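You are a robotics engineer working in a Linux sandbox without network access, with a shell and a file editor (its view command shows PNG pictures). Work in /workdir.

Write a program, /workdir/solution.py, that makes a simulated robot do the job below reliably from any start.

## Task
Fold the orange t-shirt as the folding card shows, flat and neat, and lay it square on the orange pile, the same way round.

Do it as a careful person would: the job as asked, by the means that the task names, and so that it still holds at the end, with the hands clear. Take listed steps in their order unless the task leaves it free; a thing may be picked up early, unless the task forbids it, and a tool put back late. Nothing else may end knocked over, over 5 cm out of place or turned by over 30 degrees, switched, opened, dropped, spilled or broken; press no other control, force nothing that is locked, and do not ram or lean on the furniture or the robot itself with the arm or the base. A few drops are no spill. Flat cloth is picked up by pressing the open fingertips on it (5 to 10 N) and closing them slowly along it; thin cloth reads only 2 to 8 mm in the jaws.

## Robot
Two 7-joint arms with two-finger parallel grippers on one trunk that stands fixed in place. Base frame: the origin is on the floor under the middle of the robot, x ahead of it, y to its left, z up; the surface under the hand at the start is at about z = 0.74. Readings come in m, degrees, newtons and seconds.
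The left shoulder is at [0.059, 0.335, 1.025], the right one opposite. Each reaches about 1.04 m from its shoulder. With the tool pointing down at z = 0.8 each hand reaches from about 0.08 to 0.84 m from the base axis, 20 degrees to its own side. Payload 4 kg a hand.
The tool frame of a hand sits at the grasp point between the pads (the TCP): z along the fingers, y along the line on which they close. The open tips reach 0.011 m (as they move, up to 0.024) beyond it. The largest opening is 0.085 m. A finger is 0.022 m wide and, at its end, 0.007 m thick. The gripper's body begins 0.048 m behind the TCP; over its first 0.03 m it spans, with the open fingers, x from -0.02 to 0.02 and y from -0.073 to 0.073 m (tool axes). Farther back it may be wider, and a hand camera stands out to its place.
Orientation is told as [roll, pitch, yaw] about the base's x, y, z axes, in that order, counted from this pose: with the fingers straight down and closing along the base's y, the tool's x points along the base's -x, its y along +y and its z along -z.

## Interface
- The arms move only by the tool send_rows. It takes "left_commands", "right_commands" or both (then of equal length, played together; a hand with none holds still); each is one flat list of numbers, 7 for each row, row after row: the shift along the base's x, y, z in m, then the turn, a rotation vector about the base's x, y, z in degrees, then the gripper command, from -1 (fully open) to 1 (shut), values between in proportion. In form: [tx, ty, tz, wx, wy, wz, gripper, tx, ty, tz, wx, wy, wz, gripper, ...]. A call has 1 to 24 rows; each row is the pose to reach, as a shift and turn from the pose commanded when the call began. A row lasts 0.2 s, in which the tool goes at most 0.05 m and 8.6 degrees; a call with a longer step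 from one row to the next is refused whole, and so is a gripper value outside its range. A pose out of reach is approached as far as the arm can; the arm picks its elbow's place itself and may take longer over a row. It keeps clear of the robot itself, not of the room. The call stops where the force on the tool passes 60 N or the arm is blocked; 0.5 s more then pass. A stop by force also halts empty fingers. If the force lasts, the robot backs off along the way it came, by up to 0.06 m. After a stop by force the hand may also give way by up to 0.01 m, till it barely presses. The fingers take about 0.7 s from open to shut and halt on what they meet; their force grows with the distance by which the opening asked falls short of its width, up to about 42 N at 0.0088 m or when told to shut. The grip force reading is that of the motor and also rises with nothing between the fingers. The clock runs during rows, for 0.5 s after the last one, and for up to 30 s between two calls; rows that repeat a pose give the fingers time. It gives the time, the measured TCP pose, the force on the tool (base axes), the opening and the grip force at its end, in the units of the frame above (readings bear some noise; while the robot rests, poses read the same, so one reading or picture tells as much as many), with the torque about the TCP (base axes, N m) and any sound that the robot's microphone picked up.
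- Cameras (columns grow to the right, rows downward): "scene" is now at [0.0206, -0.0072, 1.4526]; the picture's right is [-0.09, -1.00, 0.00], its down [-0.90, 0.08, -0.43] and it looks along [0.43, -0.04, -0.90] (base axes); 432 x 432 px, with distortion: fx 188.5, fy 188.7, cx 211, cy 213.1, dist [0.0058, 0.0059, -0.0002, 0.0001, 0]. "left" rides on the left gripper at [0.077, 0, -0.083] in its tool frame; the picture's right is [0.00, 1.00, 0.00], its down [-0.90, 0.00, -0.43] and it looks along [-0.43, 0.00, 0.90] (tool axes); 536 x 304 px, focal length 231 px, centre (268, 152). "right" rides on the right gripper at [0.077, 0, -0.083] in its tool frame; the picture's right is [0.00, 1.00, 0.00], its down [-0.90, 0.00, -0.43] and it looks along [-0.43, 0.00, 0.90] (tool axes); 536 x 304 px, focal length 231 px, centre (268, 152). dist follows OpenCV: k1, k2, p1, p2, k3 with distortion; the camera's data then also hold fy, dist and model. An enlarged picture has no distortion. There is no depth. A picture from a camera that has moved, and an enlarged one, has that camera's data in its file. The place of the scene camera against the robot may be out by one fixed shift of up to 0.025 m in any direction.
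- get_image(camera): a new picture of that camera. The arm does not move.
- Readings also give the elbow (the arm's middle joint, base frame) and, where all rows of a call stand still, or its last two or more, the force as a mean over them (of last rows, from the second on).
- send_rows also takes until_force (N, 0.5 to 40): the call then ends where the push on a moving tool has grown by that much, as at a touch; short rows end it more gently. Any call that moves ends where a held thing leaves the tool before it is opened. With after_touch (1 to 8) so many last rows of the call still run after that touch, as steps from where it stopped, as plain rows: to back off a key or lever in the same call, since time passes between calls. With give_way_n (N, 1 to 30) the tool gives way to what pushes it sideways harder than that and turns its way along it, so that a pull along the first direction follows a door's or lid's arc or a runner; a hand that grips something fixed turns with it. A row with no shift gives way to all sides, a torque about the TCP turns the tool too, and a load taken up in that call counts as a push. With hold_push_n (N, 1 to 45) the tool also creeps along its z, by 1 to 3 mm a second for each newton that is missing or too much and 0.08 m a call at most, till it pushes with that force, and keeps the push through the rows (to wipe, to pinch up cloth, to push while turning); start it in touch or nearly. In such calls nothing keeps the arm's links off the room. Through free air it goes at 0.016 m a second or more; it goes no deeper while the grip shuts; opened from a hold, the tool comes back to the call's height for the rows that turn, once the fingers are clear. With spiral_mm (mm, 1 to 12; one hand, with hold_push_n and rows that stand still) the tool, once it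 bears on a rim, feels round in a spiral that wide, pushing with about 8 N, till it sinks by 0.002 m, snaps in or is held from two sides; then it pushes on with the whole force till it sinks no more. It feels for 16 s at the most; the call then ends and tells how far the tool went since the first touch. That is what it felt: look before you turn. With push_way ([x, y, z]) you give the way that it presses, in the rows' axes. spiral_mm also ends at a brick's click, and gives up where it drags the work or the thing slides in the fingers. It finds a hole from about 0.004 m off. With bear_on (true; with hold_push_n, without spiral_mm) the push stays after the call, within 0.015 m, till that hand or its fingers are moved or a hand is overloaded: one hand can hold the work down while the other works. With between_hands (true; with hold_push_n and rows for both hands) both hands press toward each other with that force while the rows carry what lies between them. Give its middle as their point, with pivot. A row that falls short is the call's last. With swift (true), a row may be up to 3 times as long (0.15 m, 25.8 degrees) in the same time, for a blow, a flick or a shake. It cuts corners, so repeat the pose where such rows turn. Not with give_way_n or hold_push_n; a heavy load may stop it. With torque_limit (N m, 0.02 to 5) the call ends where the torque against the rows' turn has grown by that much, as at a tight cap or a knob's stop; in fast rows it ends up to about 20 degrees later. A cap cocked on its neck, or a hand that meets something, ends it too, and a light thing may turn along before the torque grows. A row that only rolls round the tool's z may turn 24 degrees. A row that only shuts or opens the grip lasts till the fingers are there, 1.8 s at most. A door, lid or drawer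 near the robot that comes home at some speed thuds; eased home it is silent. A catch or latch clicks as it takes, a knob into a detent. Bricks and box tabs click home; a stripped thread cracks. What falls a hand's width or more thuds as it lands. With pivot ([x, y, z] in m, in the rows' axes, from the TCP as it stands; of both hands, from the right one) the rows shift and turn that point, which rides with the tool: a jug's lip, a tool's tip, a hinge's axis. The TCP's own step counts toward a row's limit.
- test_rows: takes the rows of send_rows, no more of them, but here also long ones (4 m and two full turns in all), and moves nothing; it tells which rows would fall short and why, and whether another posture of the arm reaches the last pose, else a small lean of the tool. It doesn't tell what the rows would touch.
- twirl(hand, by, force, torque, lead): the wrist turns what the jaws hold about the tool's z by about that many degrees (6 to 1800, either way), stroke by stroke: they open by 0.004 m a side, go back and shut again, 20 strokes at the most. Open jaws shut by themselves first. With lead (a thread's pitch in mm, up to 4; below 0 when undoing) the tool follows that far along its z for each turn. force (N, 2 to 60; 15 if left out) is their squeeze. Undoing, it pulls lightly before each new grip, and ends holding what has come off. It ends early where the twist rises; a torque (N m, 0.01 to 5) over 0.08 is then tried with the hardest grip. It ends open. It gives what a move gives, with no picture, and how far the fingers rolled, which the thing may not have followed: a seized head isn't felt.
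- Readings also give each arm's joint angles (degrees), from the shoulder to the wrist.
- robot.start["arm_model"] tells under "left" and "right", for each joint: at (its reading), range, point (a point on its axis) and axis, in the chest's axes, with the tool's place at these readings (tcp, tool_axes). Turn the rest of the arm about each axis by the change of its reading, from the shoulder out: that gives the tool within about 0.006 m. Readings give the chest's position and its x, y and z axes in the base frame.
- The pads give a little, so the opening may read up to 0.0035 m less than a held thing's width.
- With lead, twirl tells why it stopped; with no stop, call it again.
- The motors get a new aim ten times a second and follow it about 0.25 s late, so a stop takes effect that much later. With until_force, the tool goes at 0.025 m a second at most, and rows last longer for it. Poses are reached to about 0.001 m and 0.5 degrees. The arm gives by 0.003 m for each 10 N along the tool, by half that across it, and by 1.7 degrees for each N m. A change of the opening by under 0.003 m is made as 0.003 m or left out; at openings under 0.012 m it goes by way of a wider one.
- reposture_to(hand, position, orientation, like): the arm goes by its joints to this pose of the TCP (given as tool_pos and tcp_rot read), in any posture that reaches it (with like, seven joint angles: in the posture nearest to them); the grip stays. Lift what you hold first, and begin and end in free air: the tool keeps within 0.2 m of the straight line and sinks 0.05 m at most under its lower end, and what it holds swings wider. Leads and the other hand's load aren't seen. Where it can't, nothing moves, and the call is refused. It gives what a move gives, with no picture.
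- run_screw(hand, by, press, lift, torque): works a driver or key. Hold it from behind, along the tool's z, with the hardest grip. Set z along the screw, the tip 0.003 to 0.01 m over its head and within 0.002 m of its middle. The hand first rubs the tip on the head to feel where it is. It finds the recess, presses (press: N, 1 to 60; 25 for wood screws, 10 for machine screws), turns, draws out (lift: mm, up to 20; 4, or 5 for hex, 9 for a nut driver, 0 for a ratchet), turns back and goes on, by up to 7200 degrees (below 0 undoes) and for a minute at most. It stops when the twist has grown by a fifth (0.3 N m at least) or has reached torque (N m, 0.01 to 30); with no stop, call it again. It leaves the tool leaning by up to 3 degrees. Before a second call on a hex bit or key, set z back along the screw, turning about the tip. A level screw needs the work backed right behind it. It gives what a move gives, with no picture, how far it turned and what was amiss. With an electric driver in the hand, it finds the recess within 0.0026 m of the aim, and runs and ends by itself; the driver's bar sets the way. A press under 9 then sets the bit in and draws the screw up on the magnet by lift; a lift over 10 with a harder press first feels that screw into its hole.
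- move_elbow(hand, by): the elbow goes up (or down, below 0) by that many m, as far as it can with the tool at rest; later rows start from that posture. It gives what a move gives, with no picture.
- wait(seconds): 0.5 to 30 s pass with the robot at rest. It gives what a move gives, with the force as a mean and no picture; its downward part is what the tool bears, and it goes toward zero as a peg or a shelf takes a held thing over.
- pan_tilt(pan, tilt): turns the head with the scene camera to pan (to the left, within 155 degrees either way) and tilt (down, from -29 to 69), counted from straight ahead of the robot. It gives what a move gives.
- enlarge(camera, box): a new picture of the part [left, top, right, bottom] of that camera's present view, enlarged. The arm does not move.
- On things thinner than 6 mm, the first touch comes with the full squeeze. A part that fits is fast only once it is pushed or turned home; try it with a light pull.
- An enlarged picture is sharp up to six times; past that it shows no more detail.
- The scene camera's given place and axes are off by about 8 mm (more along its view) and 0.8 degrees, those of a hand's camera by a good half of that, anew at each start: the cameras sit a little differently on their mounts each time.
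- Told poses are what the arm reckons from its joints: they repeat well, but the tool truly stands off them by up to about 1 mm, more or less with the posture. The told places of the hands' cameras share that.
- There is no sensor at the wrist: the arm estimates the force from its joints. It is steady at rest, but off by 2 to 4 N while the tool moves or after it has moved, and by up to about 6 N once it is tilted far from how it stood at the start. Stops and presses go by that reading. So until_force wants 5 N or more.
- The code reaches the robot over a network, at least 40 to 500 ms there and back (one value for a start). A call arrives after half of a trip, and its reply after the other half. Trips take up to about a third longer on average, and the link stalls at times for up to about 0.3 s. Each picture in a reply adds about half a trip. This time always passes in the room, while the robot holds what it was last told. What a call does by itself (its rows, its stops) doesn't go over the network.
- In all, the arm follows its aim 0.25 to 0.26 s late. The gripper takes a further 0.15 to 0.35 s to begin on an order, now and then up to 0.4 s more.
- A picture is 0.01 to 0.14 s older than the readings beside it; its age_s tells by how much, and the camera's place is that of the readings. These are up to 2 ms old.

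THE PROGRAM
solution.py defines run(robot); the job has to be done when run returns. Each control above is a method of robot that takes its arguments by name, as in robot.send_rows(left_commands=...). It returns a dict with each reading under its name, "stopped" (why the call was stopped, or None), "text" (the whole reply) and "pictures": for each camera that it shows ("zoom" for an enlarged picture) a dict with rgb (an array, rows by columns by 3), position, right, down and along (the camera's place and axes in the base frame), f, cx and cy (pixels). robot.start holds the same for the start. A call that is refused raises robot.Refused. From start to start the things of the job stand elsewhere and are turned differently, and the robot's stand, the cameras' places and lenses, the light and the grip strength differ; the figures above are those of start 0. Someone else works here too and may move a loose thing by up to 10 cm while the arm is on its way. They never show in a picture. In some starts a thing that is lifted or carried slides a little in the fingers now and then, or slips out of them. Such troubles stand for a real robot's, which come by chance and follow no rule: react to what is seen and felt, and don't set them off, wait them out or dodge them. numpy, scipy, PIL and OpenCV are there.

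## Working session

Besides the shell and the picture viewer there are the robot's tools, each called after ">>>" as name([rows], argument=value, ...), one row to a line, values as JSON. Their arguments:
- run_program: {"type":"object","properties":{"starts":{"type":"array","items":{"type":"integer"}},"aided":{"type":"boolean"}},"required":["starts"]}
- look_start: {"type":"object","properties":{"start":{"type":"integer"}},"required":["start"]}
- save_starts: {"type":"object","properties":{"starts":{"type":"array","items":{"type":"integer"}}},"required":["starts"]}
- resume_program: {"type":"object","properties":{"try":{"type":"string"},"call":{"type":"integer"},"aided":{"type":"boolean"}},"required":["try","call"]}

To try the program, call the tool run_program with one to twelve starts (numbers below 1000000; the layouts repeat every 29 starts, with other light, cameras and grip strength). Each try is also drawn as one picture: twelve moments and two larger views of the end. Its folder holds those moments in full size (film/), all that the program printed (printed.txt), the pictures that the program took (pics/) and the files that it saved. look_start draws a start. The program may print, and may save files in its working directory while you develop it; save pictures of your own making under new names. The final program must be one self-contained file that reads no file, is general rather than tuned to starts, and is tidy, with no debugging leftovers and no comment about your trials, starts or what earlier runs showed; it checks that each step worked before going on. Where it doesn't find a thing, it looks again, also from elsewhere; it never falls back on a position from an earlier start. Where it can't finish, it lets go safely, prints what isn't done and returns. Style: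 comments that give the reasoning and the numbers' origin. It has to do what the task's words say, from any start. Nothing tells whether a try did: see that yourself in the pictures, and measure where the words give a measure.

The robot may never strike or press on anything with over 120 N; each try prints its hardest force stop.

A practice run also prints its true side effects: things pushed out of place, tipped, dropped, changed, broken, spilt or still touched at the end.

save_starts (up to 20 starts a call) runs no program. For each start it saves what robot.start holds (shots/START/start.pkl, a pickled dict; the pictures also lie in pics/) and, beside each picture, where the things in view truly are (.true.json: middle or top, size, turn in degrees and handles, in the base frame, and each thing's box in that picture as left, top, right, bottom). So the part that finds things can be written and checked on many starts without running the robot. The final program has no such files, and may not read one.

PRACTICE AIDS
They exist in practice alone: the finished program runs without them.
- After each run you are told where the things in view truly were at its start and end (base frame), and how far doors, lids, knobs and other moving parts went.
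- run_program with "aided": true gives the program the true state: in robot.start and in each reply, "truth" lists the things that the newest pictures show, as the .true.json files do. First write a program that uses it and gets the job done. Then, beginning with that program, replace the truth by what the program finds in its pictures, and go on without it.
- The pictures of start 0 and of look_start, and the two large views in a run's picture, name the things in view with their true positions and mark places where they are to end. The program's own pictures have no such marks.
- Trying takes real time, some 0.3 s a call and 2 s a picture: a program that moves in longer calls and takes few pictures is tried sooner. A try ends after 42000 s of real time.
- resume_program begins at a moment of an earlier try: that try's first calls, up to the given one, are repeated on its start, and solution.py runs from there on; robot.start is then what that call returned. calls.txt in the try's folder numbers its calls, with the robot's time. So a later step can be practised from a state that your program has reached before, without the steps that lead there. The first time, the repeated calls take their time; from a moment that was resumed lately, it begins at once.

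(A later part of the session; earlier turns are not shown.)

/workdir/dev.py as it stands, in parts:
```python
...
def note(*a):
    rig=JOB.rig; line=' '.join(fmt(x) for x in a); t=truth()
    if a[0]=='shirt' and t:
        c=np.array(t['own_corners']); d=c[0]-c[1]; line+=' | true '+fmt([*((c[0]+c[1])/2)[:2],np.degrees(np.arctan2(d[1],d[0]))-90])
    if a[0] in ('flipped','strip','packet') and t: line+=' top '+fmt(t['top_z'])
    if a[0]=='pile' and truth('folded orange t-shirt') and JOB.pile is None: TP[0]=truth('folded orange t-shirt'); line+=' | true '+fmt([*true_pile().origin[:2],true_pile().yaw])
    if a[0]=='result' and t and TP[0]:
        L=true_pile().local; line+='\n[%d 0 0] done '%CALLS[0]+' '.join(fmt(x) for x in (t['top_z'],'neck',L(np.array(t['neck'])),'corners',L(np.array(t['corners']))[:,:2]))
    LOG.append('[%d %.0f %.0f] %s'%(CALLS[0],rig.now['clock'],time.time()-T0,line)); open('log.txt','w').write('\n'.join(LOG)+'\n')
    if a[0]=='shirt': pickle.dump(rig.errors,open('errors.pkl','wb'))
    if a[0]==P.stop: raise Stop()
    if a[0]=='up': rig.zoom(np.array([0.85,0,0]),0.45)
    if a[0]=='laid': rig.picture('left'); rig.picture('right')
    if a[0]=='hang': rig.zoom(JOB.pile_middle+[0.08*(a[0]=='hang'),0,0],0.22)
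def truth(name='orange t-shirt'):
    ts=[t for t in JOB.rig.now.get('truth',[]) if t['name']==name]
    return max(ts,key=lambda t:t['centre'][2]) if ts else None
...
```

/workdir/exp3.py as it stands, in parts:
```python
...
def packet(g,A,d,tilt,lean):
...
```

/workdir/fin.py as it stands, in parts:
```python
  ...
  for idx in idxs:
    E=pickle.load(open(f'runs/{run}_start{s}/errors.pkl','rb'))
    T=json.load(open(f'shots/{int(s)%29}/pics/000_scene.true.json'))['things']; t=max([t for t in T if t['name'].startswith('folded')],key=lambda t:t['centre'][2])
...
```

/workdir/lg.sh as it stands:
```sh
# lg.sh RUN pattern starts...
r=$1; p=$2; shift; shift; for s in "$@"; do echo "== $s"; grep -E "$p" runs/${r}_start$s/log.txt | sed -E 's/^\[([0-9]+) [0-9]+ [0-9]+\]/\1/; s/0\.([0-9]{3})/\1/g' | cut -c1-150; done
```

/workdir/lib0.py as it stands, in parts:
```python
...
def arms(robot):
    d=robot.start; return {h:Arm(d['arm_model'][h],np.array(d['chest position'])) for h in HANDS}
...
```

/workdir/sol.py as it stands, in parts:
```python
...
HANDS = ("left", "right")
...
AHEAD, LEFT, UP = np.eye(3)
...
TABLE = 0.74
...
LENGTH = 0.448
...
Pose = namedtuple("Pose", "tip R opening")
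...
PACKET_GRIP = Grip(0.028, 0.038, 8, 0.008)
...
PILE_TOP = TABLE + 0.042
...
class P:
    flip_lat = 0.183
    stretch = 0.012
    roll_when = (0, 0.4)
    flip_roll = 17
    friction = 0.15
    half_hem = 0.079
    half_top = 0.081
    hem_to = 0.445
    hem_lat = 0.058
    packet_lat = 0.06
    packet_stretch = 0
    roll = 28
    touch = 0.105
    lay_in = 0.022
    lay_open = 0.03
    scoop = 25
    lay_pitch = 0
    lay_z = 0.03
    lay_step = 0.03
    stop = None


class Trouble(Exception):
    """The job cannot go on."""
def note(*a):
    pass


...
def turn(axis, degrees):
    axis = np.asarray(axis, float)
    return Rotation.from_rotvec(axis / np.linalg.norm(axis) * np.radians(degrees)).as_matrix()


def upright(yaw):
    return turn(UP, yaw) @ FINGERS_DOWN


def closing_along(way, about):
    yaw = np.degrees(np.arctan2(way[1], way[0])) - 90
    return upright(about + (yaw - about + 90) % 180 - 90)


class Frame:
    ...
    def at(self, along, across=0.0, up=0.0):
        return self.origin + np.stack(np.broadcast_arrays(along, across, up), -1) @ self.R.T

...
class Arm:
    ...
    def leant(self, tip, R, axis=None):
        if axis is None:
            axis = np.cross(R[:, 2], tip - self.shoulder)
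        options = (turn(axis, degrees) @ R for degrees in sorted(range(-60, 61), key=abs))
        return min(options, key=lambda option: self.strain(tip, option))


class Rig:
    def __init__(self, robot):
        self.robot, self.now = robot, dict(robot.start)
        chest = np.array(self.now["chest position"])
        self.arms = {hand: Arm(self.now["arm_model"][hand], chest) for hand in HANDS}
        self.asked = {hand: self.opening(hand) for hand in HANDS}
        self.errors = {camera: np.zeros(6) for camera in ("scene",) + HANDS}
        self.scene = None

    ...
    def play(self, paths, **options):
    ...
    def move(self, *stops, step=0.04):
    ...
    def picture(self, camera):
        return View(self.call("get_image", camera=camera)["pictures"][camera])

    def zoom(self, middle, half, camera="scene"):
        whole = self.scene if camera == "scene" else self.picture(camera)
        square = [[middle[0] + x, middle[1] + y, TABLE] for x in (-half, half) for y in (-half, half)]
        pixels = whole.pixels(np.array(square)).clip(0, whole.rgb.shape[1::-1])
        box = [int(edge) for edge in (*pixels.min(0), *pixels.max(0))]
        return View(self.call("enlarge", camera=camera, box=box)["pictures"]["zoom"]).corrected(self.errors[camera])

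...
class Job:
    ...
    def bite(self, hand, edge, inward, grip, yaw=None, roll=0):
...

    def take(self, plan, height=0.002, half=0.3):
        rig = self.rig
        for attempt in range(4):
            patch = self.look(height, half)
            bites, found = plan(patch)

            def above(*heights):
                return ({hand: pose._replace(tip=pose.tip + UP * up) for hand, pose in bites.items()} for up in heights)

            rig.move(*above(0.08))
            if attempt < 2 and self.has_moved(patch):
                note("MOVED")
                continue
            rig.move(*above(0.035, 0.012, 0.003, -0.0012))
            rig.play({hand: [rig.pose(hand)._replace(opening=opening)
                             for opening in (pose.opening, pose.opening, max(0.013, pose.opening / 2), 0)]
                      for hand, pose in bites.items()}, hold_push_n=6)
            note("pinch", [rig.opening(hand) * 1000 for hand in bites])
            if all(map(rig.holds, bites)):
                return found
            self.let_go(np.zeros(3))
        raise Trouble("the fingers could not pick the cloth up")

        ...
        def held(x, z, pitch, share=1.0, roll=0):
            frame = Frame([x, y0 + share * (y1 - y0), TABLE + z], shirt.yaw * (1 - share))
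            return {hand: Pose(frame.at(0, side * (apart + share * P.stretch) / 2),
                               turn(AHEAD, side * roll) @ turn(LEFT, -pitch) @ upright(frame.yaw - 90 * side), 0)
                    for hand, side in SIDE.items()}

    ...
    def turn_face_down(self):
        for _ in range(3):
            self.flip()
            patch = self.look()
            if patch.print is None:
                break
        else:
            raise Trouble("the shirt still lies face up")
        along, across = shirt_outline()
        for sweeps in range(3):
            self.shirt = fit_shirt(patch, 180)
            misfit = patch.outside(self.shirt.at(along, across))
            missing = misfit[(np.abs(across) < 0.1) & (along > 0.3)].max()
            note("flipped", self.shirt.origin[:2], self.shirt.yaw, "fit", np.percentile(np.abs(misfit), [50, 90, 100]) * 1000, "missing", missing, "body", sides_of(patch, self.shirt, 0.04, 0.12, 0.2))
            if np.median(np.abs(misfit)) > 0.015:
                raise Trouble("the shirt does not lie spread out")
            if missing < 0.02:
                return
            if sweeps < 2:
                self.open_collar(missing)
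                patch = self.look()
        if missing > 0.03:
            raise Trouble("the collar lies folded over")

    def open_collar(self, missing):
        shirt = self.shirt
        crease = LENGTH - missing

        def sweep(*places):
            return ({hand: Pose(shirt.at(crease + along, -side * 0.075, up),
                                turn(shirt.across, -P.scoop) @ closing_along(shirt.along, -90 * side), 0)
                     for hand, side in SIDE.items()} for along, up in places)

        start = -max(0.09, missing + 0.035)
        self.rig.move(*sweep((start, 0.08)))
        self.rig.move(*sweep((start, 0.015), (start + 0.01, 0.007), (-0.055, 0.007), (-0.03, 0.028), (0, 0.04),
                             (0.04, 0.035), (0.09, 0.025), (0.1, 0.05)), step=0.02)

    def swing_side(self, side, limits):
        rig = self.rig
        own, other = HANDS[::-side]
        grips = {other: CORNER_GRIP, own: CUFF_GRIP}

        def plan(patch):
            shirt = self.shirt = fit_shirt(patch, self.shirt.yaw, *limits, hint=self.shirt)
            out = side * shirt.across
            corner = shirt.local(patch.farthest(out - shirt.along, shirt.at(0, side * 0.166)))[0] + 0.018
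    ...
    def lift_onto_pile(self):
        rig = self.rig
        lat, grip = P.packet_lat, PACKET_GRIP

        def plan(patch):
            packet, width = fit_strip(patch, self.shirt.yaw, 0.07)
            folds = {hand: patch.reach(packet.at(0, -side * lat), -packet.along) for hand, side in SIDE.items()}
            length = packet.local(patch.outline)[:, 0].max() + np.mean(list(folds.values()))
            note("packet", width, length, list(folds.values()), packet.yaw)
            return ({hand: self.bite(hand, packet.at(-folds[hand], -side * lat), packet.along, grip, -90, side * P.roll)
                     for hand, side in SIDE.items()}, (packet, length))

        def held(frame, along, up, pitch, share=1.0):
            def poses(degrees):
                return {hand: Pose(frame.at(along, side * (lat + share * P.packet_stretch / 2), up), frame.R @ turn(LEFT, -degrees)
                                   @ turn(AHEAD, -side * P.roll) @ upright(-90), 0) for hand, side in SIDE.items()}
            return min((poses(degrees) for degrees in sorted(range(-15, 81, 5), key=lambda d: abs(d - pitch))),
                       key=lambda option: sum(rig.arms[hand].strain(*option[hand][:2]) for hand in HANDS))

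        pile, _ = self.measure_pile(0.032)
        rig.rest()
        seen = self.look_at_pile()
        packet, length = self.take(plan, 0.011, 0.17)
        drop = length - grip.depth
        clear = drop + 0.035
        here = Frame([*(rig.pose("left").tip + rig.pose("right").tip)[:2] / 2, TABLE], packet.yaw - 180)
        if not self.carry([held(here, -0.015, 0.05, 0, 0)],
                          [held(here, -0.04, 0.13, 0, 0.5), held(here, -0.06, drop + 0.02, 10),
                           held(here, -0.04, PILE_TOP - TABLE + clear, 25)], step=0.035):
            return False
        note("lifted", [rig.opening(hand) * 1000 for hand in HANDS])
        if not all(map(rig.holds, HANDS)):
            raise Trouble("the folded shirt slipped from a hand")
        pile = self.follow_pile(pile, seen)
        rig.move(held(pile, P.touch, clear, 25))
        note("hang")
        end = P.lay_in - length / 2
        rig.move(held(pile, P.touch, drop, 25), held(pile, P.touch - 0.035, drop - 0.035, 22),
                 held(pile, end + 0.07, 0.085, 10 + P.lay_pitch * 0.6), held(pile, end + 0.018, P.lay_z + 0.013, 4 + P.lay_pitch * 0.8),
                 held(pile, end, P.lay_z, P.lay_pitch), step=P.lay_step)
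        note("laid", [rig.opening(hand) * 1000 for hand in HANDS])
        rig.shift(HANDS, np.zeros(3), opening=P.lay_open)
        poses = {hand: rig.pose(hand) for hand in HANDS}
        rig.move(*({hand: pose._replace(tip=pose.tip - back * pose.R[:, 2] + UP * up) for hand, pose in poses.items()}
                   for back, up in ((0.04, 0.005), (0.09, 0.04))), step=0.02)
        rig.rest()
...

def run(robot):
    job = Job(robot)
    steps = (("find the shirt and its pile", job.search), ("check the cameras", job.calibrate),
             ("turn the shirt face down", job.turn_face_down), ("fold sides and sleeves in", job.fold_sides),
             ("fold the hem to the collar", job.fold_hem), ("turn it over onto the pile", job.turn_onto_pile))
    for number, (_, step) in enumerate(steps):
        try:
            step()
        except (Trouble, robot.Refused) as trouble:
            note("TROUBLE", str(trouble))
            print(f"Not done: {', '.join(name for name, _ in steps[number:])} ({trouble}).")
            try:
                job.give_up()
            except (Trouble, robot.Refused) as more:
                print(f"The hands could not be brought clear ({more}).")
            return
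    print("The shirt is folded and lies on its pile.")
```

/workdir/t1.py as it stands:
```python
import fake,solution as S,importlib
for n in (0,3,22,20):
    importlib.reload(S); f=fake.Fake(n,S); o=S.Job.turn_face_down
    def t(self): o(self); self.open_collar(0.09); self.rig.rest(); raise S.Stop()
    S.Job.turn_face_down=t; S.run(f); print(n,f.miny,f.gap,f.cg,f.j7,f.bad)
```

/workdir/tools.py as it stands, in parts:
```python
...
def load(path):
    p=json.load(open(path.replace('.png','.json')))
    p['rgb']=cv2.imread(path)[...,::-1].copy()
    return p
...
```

View /workdir/v/b.png

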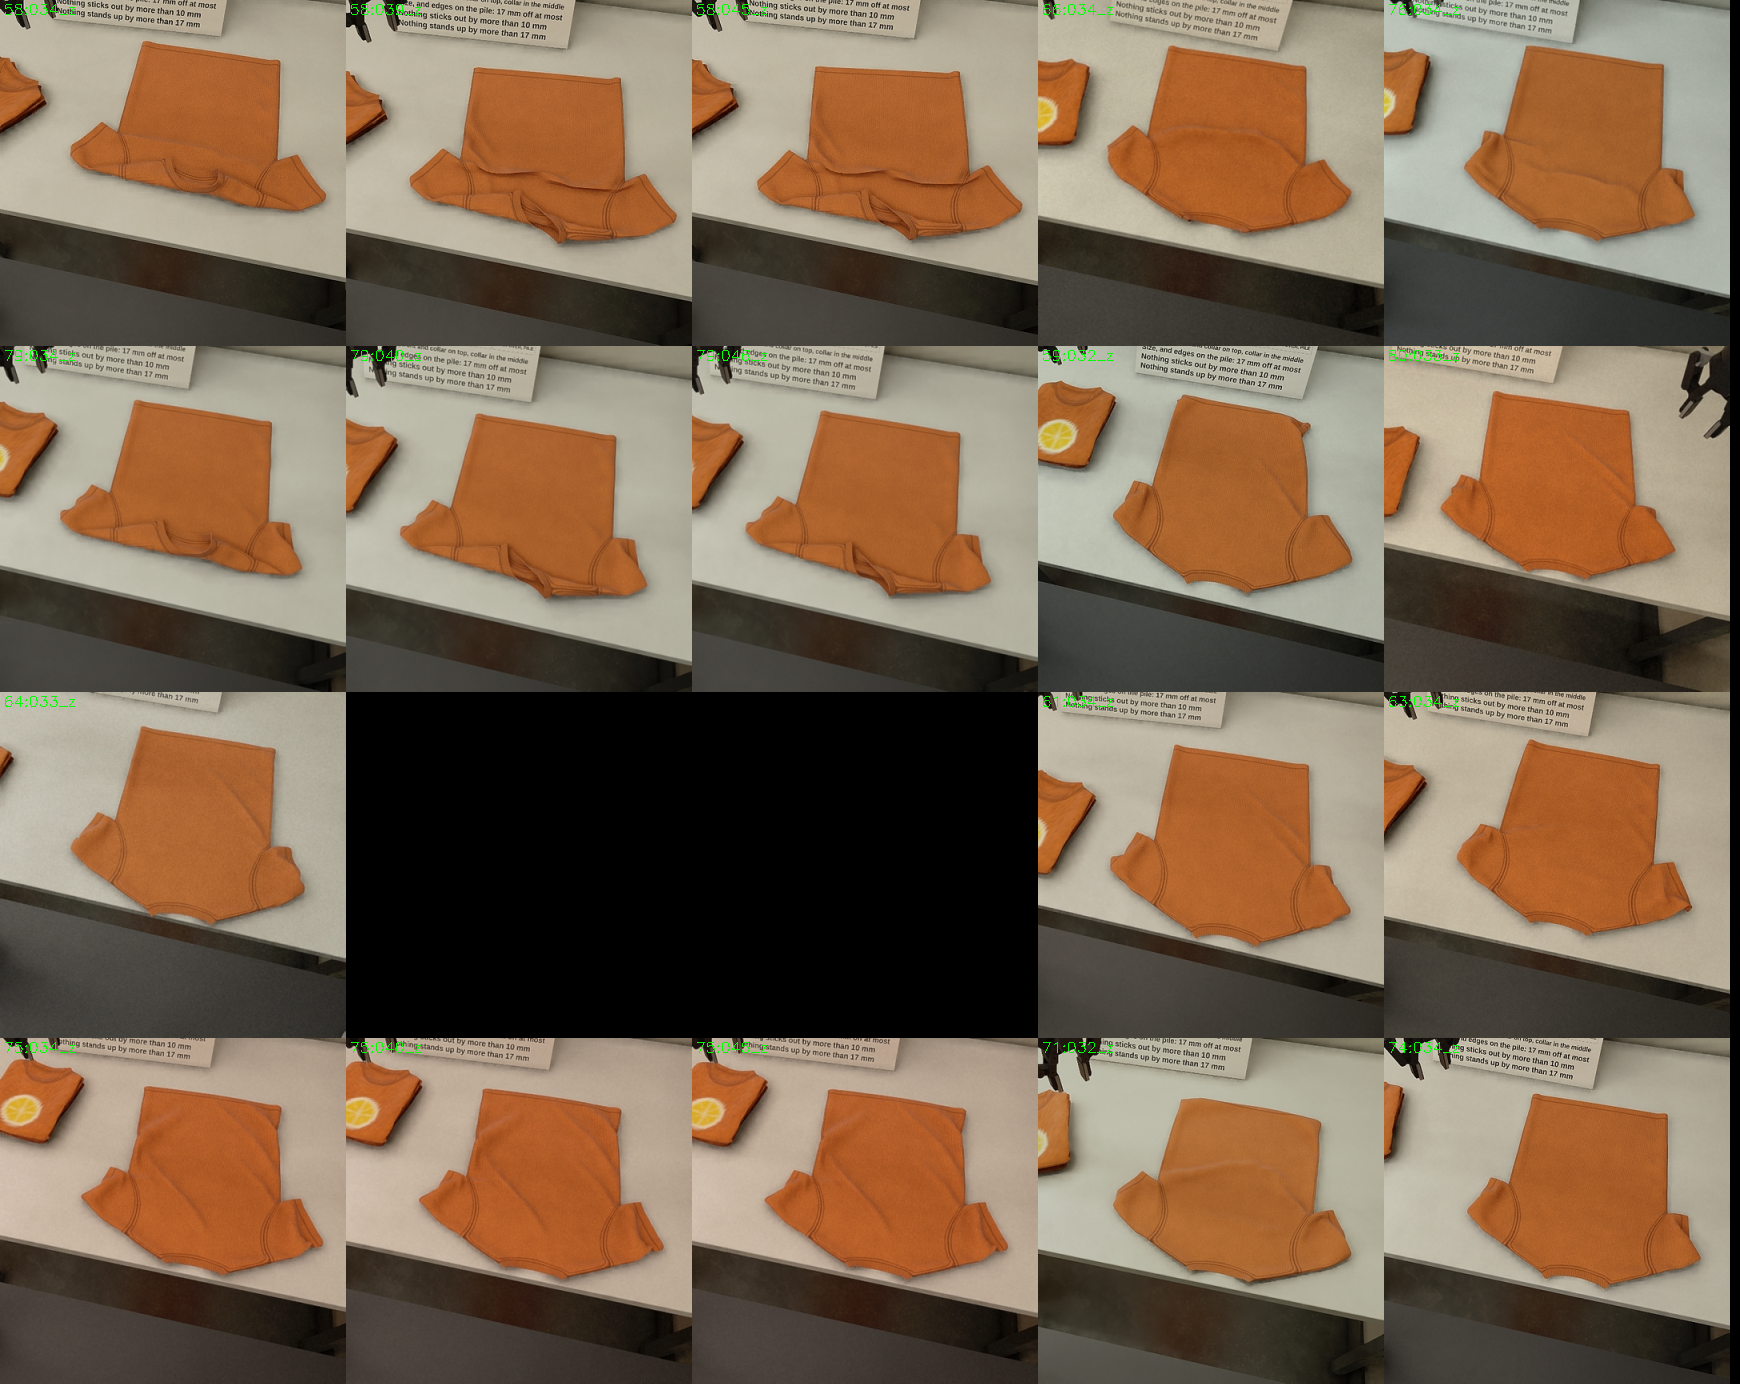

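View /workdir/v/a.png

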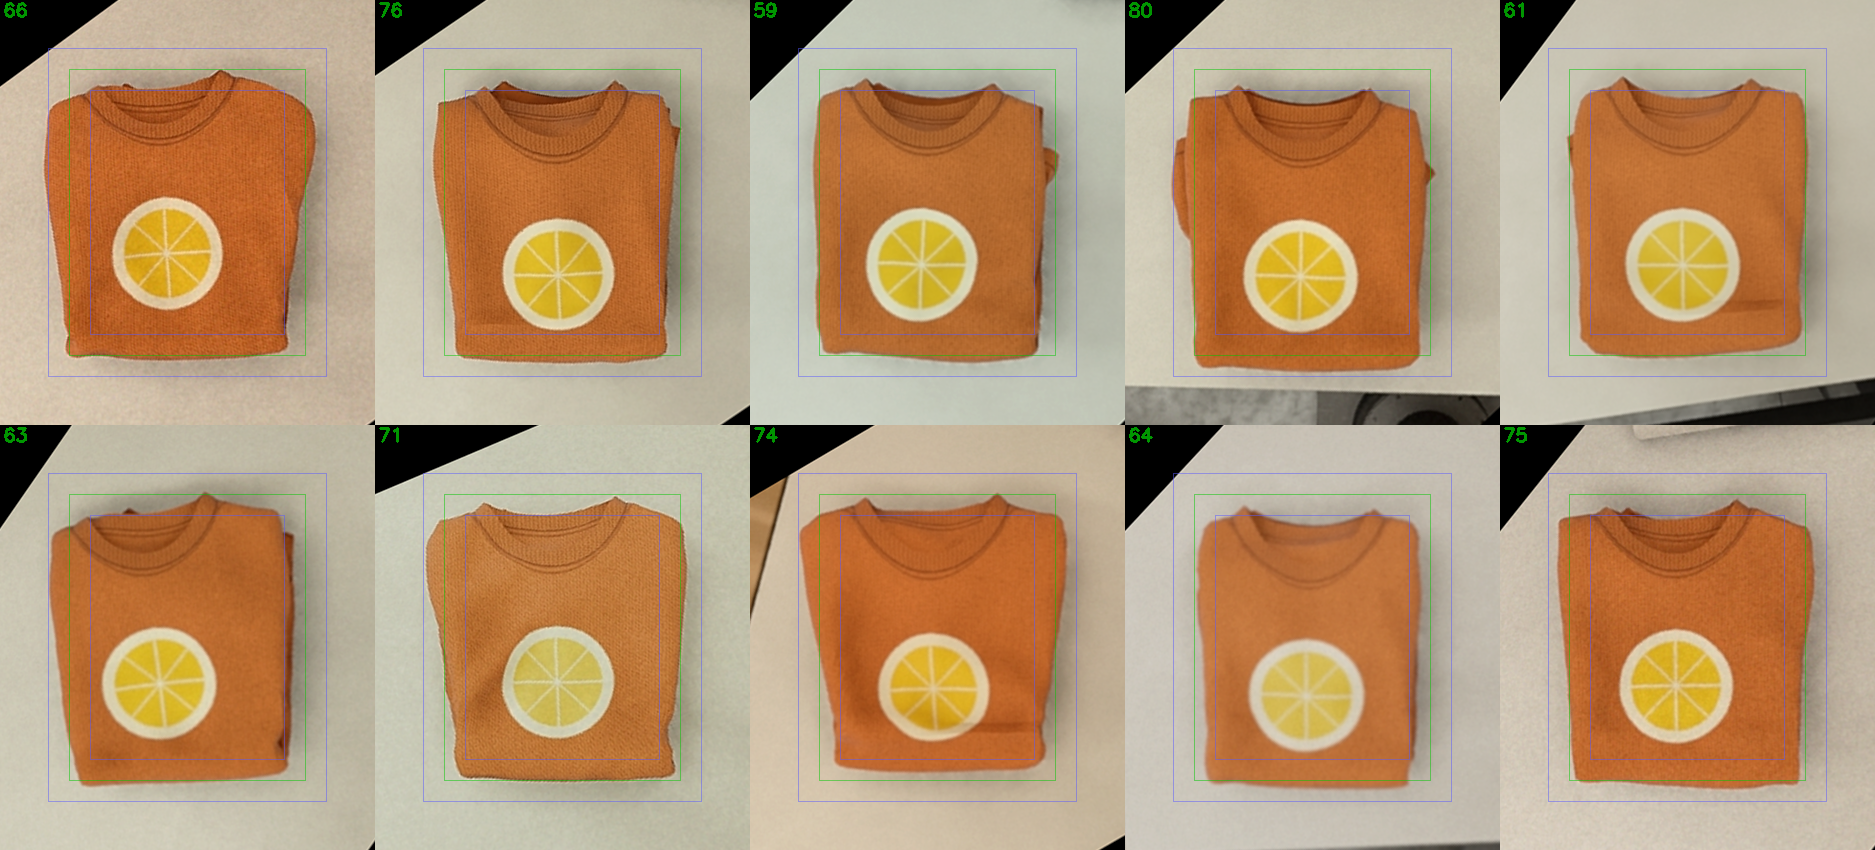

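```bash
cd /workdir && python3 pick.py 014 66,74,71,63,59,64 strip:-1:zoom:-1,packet:0:zoom:-1,follow:0:zoom:-1,hang:0:zoom:0,done:0:zoom:0 5 0.75; bash lg.sh 014 'pinch|lifted|laid' 66 74 71 63 59 64 | cut -d' ' -f2- | tr '\n' ';'; grep -h -E "lifted|hang|laid" runs/014_start{66,74,59}/log.txt
```

```text
66;pinch 2.0 2.7;pinch 6.8 4.0;pinch 2.7 4.8;pinch 6.4 3.2;pinch 6.4 7.2;lifted 4.8 4.8;laid 4.8 4.8;74;pinch 2.9 2.9;pinch 3.1 2.1;pinch 2.3 3.1;pinch 3.6 3.1;pinch 3.6 5.7;lifted 3.1 4.4;laid 2.9 3.6;71;pinch 2.4 2.0;pinch 4.8 2.4;pinch 3.6 6.4;pinch 4.8 2.0;pinch 6.4 8.4;lifted 5.6 6.4;laid 4.4 4.4;63;pinch 1.5 3.7;pinch 5.6 2.5;pinch 2.5 4.7;pinch 5.6 4.0;pinch 6.8 3.7;lifted 5.3 3.7;laid 4.7 3.1;59;pinch 3.5 1.5;pinch 5.3 2.5;pinch 3.2 2.5;pinch 6.5 4.7;pinch 4.7 7.3;lifted 4.0 6.5;laid 4.0 6.5;64;pinch 3.5 2.1;pinch 5.3 3.2;pinch 3.5 4.9;pinch 000 000;pinch 4.6 6.3;pinch 6.6 8.0;lifted 4.6 7.3;laid 3.8 6.3;[77 150 4231] lifted 4.8 4.8
[79 154 4427] hang
[81 158 4654] laid 4.8 4.8
[76 175 5322] lifted 3.1 4.4
[78 180 5506] hang
[80 184 5672] laid 2.9 3.6
[76 154 4366] lifted 4.0 6.5
[78 159 4618] hang
[80 162 4790] laid 4.0 6.5
```

View /workdir/v/a.png

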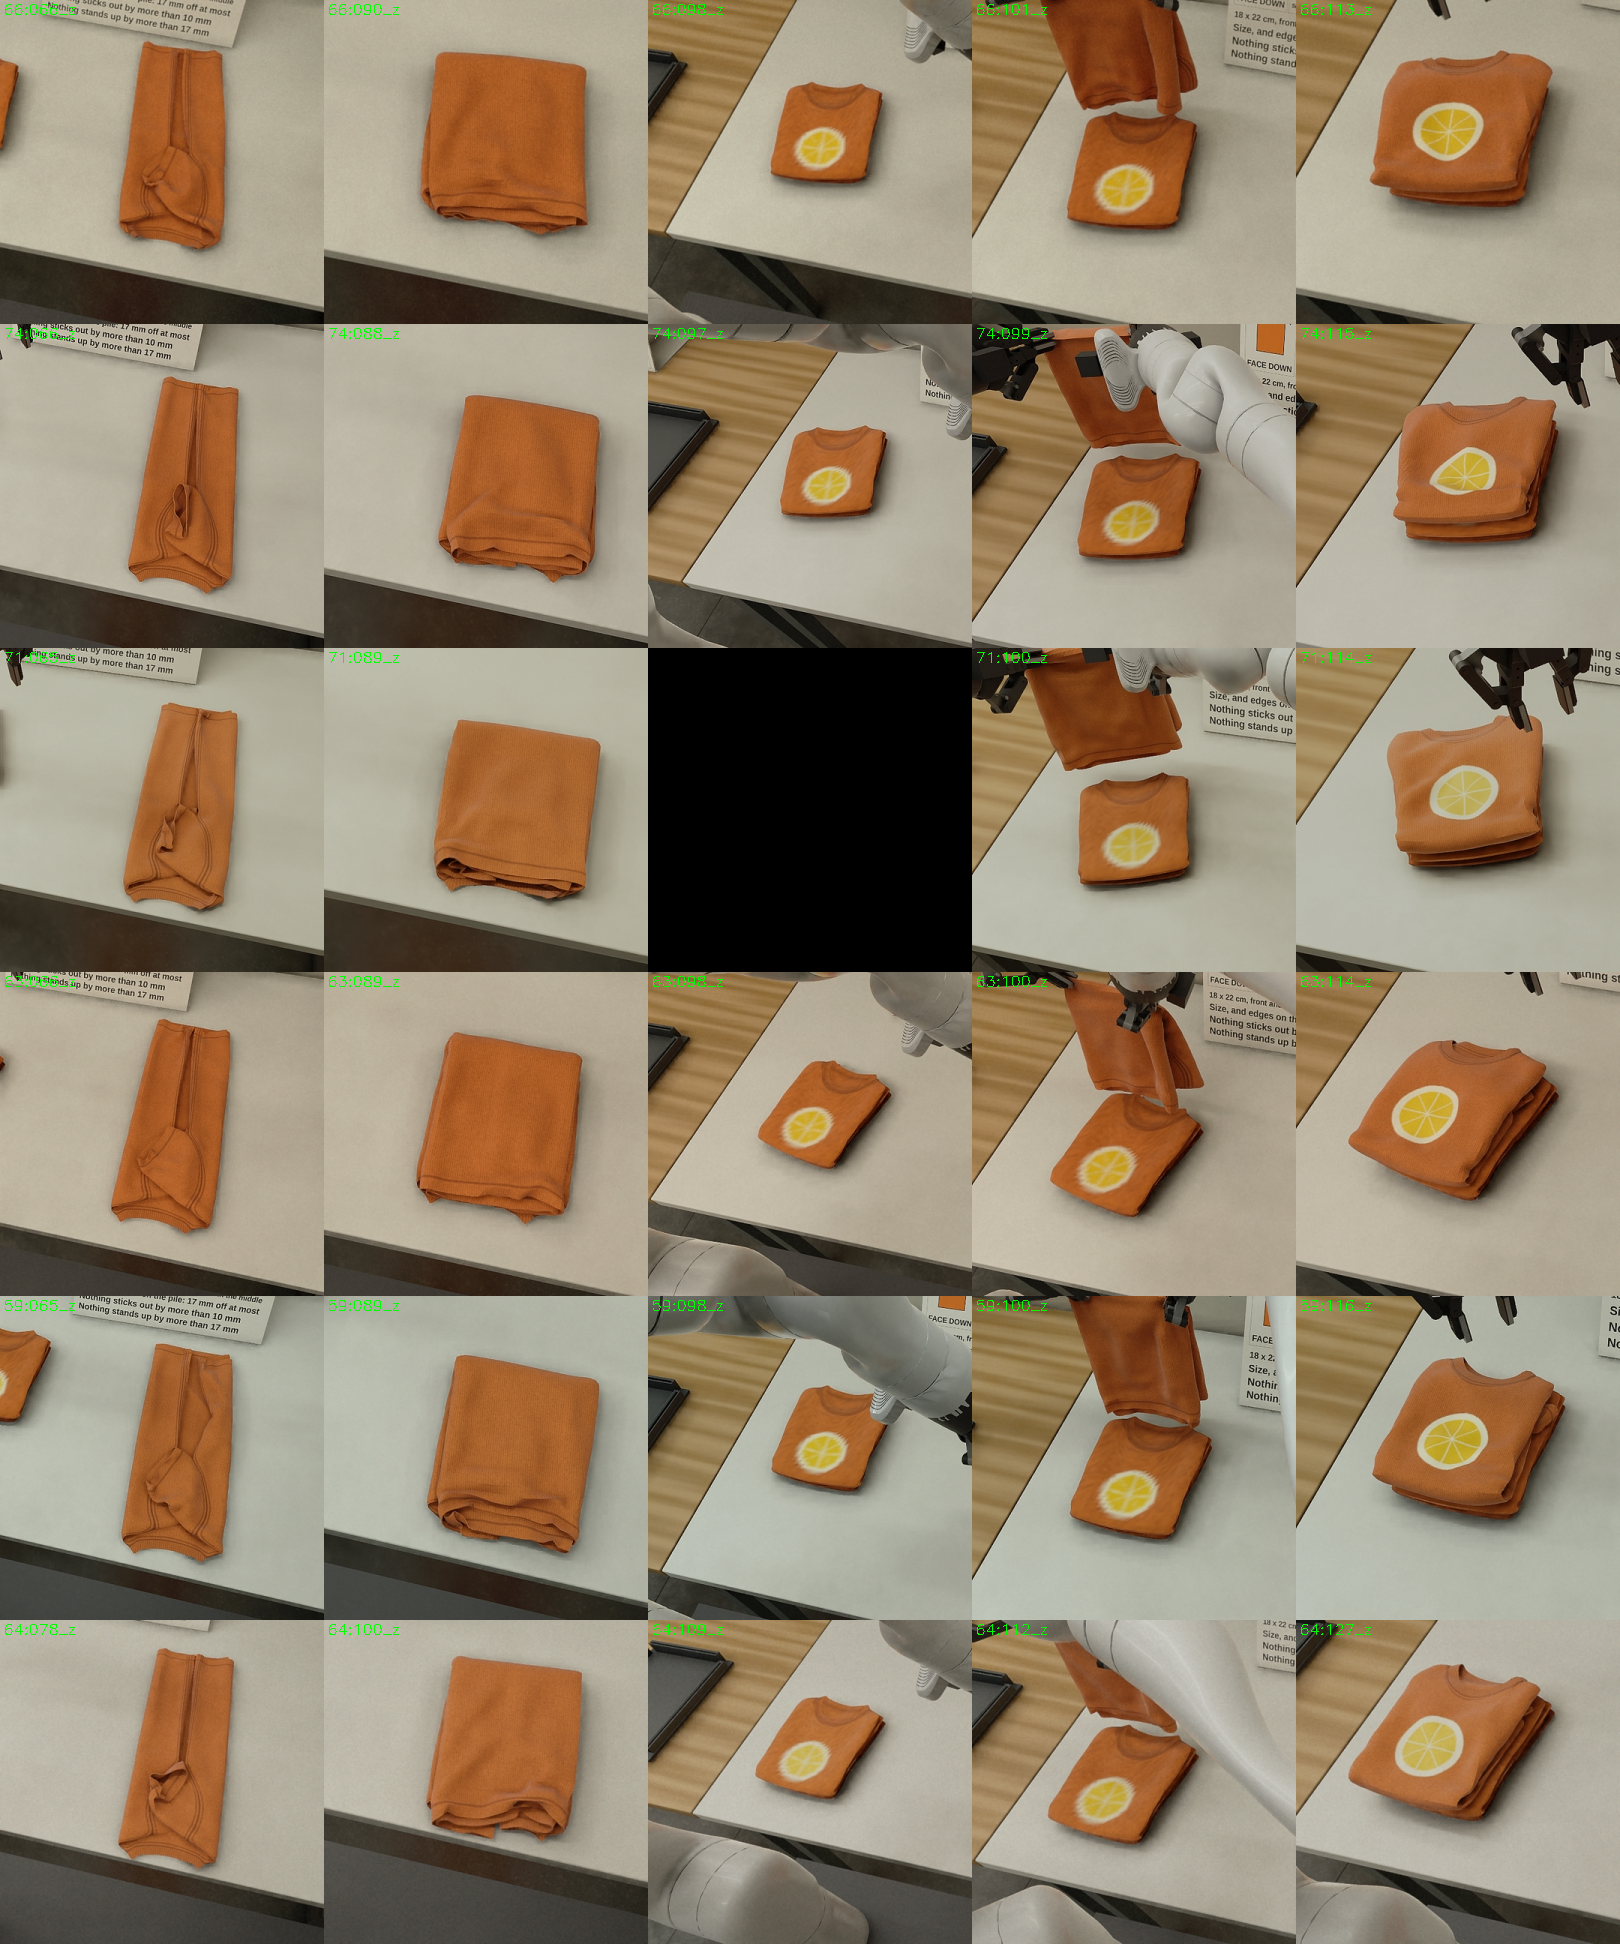

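```bash
cd /workdir && ls runs | cut -d_ -f1 | uniq -c | tr '\n' ' '; for r in 001 002 003 004 005 006 007; do for d in runs/${r}_*; do echo $d $(tail -1 $d/calls.txt | cut -c1-30) $(tail -1 $d/log.txt 2>/dev/null | cut -c1-30) $(stat -c %y $d/calls.txt | cut -c12-19); done; done | head -20; cat runs/014_start59/calls.txt | awk '{print $1,$2,$4}' | tr '\n' ';'
```

```text
      1 003       1 004       4 005       7 006       1 007       1 008      10 009      11 010      12 011      12 012      12 013      12 014 runs/001_*
runs/002_*
runs/003_start0 4 3.9 s enlarge 00:00:00
runs/004_start0 18 21.1 s get_image 00:00:00
runs/005_start0 24 53.7 s get_image 00:00:00
runs/005_start19 24 59.0 s get_image 00:00:00
runs/005_start3 24 29.7 s enlarge 00:00:00
runs/005_start5 24 55.7 s get_image 00:00:00
runs/006_start11 17 49.7 s enlarge 00:00:00
runs/006_start18 45 95.4 s enlarge 00:00:00
runs/006_start23 17 48.9 s enlarge 00:00:00
runs/006_start28 18 40.6 s enlarge 00:00:00
runs/006_start3 17 53.5 s enlarge 00:00:00
runs/006_start5 45 97.8 s enlarge 00:00:00
runs/006_start6 17 53.0 s enlarge 00:00:00
runs/007_start18 66 124.0 s enlarge 00:00:00
1 1.3 send_rows;2 2.8 pan_tilt;3 2.9 get_image;4 3.5 enlarge;5 3.8 get_image;6 4.2 get_image;7 15.0 reposture_to;8 21.1 reposture_to;9 21.3 enlarge;10 21.6 get_image;11 22.0 get_image;12 22.4 enlarge;13 22.7 enlarge;14 25.3 send_rows;15 25.5 enlarge;16 27.3 send_rows;17 34.2 send_rows;18 35.5 send_rows;19 39.0 send_rows;20 39.1 enlarge;21 44.1 send_rows;22 45.6 send_rows;23 46.7 send_rows;24 49.9 send_rows;25 51.8 reposture_to;26 52.0 enlarge;27 52.4 enlarge;28 56.4 send_rows;29 56.6 enlarge;30 58.4 send_rows;31 65.3 send_rows;32 67.0 send_rows;33 69.1 send_rows;34 71.1 send_rows;35 72.4 send_rows;36 75.9 send_rows;37 77.6 reposture_to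;38 77.7 enlarge;39 78.1 enlarge;40 81.6 send_rows;41 81.8 enlarge;42 83.6 send_rows;43 90.7 send_rows;44 92.5 send_rows;45 94.6 send_rows;46 96.1 send_rows;47 97.3 send_rows;48 100.7 send_rows;49 102.5 reposture_to;50 102.7 enlarge;51 103.0 enlarge;52 106.5 send_rows;53 106.7 enlarge;54 108.5 send_rows;55 115.8 send_rows;56 118.5 send_rows;57 118.7 enlarge;58 122.1 send_rows;59 124.3 send_rows;60 125.4 send_rows;61 129.7 send_rows;62 132.2 reposture_to;63 134.3 reposture_to;64 134.4 enlarge;65 136.1 send_rows;66 136.3 get_image;67 136.6 enlarge;68 139.0 send_rows;69 139.2 enlarge;70 139.5 enlarge;71 144.2 send_rows;72 144.4 enlarge;73 146.9 send_rows;74 149.8 send_rows;75 151.0 send_rows;76 153.7 send_rows;77 153.8 enlarge;78 158.7 send_rows;79 158.8 enlarge;80 162.1 send_rows;81 162.3 get_image;82 162.6 get_image;83 164.7 send_rows;84 167.0 send_rows;85 172.5 send_rows;86 174.1 reposture_to;87 181.2 reposture_to;88 183.1 send_rows;89 183.3 get_image;90 183.6 enlarge;91 186.4 send_rows;92 186.6 enlarge;tail: cannot open 'runs/001_*/calls.txt' for reading: No such file or directory
stat: cannot statx 'runs/001_*/calls.txt': No such file or directory
tail: cannot open 'runs/002_*/calls.txt' for reading: No such file or directory
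stat: cannot statx 'runs/002_*/calls.txt': No such file or directory
```

```bash
cd /workdir && cp sol.py sol_014.py && python3 - <<'E'
s=open('sol.py').read()
def rep(a,b):
    global s
    assert s.count(a)==1,(s.count(a),a)
    s=s.replace(a,b)
rep("    scoop = 25\n","    scoop = 0\n    scoop_open = 0.06\n    scoop_in = 0.015\n    scoop_depth = 0.028\n    hang_pitch = 25\n    left_roll = 28\n    rake = 0.008\n    rake_always = False\n    carry_step = 0.04\n")
a=s.index("    def open_collar"); b=s.index("    def swing_side")
s=s[:a]+'''    def open_collar(self, missing):
        rig, shirt = self.rig, self.shirt
        R = closing_along(shirt.across, 180)
        pin = rig.arms["right"].leant(shirt.at(0.06), turn(R[:, 1], 20) @ R, R[:, 1])

        def poses(along, up, pin_up):
            return {"left": Pose(shirt.at(along, 0, up - 0.011), R, 0.08), "right": Pose(shirt.at(0.06, 0, pin_up), pin, 0)}

        start = min(0.27, LENGTH - 2 * missing - 0.03)
        rig.move(poses(start, 0.09, 0.08))
        rig.move(poses(start, 0.03, 0.02), poses(start, P.rake + 0.004, 0.004))
        rig.play({"right": [rig.pose("right")] * 3}, hold_push_n=5, bear_on=True)
        rig.move(*({"left": poses(along, up, 0)["left"]} for along, up in
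                   ((start + 0.01, P.rake), (LENGTH - 0.01, P.rake + 0.002), (LENGTH + 0.02, 0.03))), step=0.02)
        note("raked")

'''+s[b:]
rep("            if missing < 0.02:\n                return\n","            if missing < 0.03 and not (P.rake_always and sweeps == 0):\n                return\n")
rep("        if missing > 0.03:\n            raise Trouble(\"the collar lies folded over\")","        raise Trouble(\"the collar lies folded over\")")
rep('''    def take(self, plan, height=0.002, half=0.3):''','''    def scoop(self, hand, edge, inward, roll):
        R = turn(np.cross(inward, UP), P.scoop) @ closing_along(inward, -90)
        R = turn(R[:, 1], -roll) @ R
        slope = np.radians(P.scoop)
        tip = edge + inward * (P.scoop_in + P.scoop_open / 2 * np.cos(slope))
        tip[2] = TABLE + (P.scoop_open / 2 + 0.007) * np.sin(slope) + 0.011 * abs(R[2, 0])
        return Pose(tip + R[:, 2] * 0.013 * (P.scoop_open / 0.085) ** 2, R, P.scoop_open)

    def take(self, plan, height=0.002, half=0.3, slide=None):''')
rep('''            rig.move(*above(0.035, 0.012, 0.003, -0.0012))
            rig.play({hand: [rig.pose(hand)._replace(opening=opening)
                             for opening in (pose.opening, pose.opening, max(0.013, pose.opening / 2), 0)]
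                      for hand, pose in bites.items()}, hold_push_n=6)
''','''            if slide is None:
                rig.move(*above(0.035, 0.012, 0.003, -0.0012))
                rig.play({hand: [rig.pose(hand)._replace(opening=opening)
                                 for opening in (pose.opening, pose.opening, max(0.013, pose.opening / 2), 0)]
                          for hand, pose in bites.items()}, hold_push_n=6)
            else:
                rig.move(*({hand: pose._replace(tip=pose.tip - share * slide + UP * up) for hand, pose in bites.items()}
                           for share, up in ((1, 0.04), (1, 0.012), (1, 0.002), (1, -0.001), (0.67, -0.001), (0.33, -0.001), (0, -0.001))))
                note("slid", rig.now["left_force"], rig.now["right_force"])
                rig.play({hand: [rig.pose(hand)._replace(opening=opening) for opening in (pose.opening / 2, 0)]
                          for hand, pose in bites.items()})
''')
rep('''            return ({hand: self.bite(hand, packet.at(-folds[hand], -side * lat), packet.along, grip, -90, side * P.roll)
''','''            return ({hand: self.scoop(hand, packet.at(-folds[hand], -side * lat), packet.along, rolls[hand]) if P.scoop else
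                     self.bite(hand, packet.at(-folds[hand], -side * lat), packet.along, grip, -90, rolls[hand])
''')
rep("        lat, grip = P.packet_lat, PACKET_GRIP\n","        lat, grip = P.packet_lat, PACKET_GRIP\n        rolls = {\"left\": P.left_roll, \"right\": -P.roll}\n")
rep("turn(AHEAD, -side * P.roll) @ upright(-90), 0)","turn(AHEAD, -rolls[hand]) @ upright(-90), 0)")
rep("sorted(range(-15, 81, 5)","sorted(range(-45, 81, 5)")
rep("        packet, length = self.take(plan, 0.011, 0.17)\n        drop = length - grip.depth\n","        packet, length = self.take(plan, 0.011, 0.17, self.shirt.along * (P.scoop_in + 0.012) if P.scoop else None)\n        drop = length - (P.scoop_depth if P.scoop else grip.depth)\n")
rep('''[held(here, -0.015, 0.05, 0, 0)],
                          [held(here, -0.04, 0.13, 0, 0.5), held(here, -0.06, drop + 0.02, 10),
                           held(here, -0.04, PILE_TOP - TABLE + clear, 25)]''','''[held(here, -0.015, 0.05, -0.85 * P.scoop, 0)],
                          [held(here, -0.04, 0.13, -0.5 * P.scoop, 0.5), held(here, -0.06, drop + 0.02, 0.4 * P.hang_pitch),
                           held(here, -0.04, PILE_TOP - TABLE + clear, P.hang_pitch)]''')
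rep("        rig.move(held(pile, P.touch, clear, 25))\n        note(\"hang\")\n","        rig.move(held(pile, P.touch, clear, P.hang_pitch), step=P.carry_step)\n        note(\"hang\", np.degrees(np.arcsin(rig.pose(\"left\").R[:, 2] @ pile.along / np.cos(np.radians(P.left_roll)))))\n")
rep("held(pile, P.touch, drop, 25), held(pile, P.touch - 0.035, drop - 0.035, 22),","held(pile, P.touch, drop, P.hang_pitch), held(pile, P.touch - 0.035, drop - 0.035, 0.9 * P.hang_pitch),")
open('sol.py','w').write(s)
d=open('dev.py').read()
d=d.replace("    if a[0]=='laid': rig.picture('left'); rig.picture('right')\n","    if a[0] in ('laid','hang') or a[0]=='pinch' and any('packet' in l for l in LOG): rig.picture('right')\n")
d=d.replace('''def run(robot):
    try:
''','''def run(robot):
    global JOB
    if robot.start['clock']>5:
        import types,base64
        st=pickle.loads(base64.b64decode(STATE)); start=dict(st['start']); start.update({k:v for k,v in robot.start.items()})
        class R:
            def __getattr__(s,k): return start if k=='start' else getattr(robot,k)
        JOB=job=Job(R()); job.rig.errors=st['errors']; job.rig.scene=job.rig.picture('scene'); job.rig.asked={h:0.04 for h in HANDS}
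        job.middle=np.array(truth()['centre']); job.pile_middle=np.array(truth('folded orange t-shirt')['centre']); job.shirt=Frame([0,0,TABLE],181)
        for k,v in RESUME.items():
            if k.isupper(): globals()[k]=v
            else: assert hasattr(P,k),k; setattr(P,k,v)
        try: RESUME_STEP(job); job.rig.zoom(job.pile_middle,0.17)
        except Stop: pass
        print('\\n'.join(l for l in LOG if any(w in l for w in ('pinch','slid','hang','laid','done','flipped')))); return
    try:
''')
open('dev.py','w').write(d)
E
cat > mkres.py <<'E'
# mkres.py RUN START 'dict(...)' [step]: build solution.py for a resume
import sys,pickle,base64,os,numpy as np
run,s,var=sys.argv[1:4]; step=sys.argv[4] if len(sys.argv)>4 else 'Job.turn_onto_pile'
st=pickle.load(open(f'shots/{int(s)%29}/start.pkl','rb'))
import json
start=json.loads(json.dumps({k:st[k] for k in ('arm_model','chest position')},default=lambda a:a.tolist()))
E={k:v.tolist() for k,v in pickle.load(open(f'runs/{run}_start{s}/errors.pkl','rb')).items()}
b=base64.b64encode(pickle.dumps(dict(start=start,errors=E),protocol=2)).decode()
src=open('sol.py').read()+open('dev.py').read().replace("job.rig.errors=st['errors']","job.rig.errors={k:np.array(v) for k,v in st['errors'].items()}")+open('var.py').read()
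open('solution.py','w').write(src+f'\nSTATE="{b}"\nRESUME={var}\nRESUME_STEP={step}\n')
E
cat > var.py <<'E'
VARIANTS={k:dict(scoop=35) for k in (8,16,13,28,3,20,17,27,22)}
E
cat sol.py dev.py var.py > solution.py; for s in 8 16 13 28 3 20 17 27 22; do python3 fake.py $s | grep -v ^The | cut -c1-200; grep hang log.txt; done; sed -i 's/self.open_collar(0.09)/self.open_collar(0.085)/' t1.py; python3 t1.py; awk '{print $1,$2,$4}' runs/014_start66/calls.txt | sed -n 58,73p | tr '\n' ';'
```

```text
8 miny -0.402 gap 0.116 j7 153 t 134 pinches 5 cam 0.138 (5, 3) 
[89 116 4] hang 25.0
16 miny -0.389 gap 0.116 j7 154 t 123 pinches 4 cam 0.152 (4, 3) 
[79 105 4] hang 70.0
13 miny -0.389 gap 0.116 j7 147 t 123 pinches 4 cam 0.134 (4, 3) 
[79 105 4] hang 60.0
28 miny -0.389 gap 0.116 j7 158 t 125 pinches 4 cam 0.152 (4, 3)  r@4:0.012 q[ 71  67 -22  27  78  72 -10]
[79 104 4] hang 55.1
3 miny -0.413 gap 0.116 j7 166 t 131 pinches 4 cam 0.152 (4, 3) 
[81 110 4] hang 25.1
20 miny -0.388 gap 0.116 j7 165 t 130 pinches 4 cam 0.152 (4, 3) 
[81 109 4] hang 25.1
17 miny -0.397 gap 0.116 j7 156 t 120 pinches 4 cam 0.152 (4, 3) 
[79 103 4] hang 35.0
27 miny -0.390 gap 0.116 j7 160 t 121 pinches 4 cam 0.152 (4, 3) 
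[79 104 4] hang 40.1
22 miny -0.394 gap 0.116 j7 153 t 135 pinches 5 cam 0.135 (5, 3) 
[89 117 4] hang 25.1
0 -0.3351849682457883 0.04425393275283651 0.06610488209463562 151.6697801433478 []
3 -0.33538211176168664 0.05354552303285209 0.06605683148861977 165.82479120892685 []
22 -0.3914857379662675 0.03838440186952137 0.0660955545768562 152.95569320337043 []
20 -0.33547909214038274 0.05450075010751168 0.06606376489225733 164.85846651618124 []
58 119.3 enlarge;59 122.4 send_rows;60 124.3 send_rows;61 125.4 send_rows;62 129.3 send_rows;63 131.1 reposture_to;64 131.2 enlarge;65 132.7 send_rows;66 132.8 get_image;67 133.0 enlarge;68 135.3 send_rows;69 136.5 reposture_to;70 136.7 enlarge;71 136.8 enlarge;72 142.1 send_rows;73 142.3 enlarge;
```

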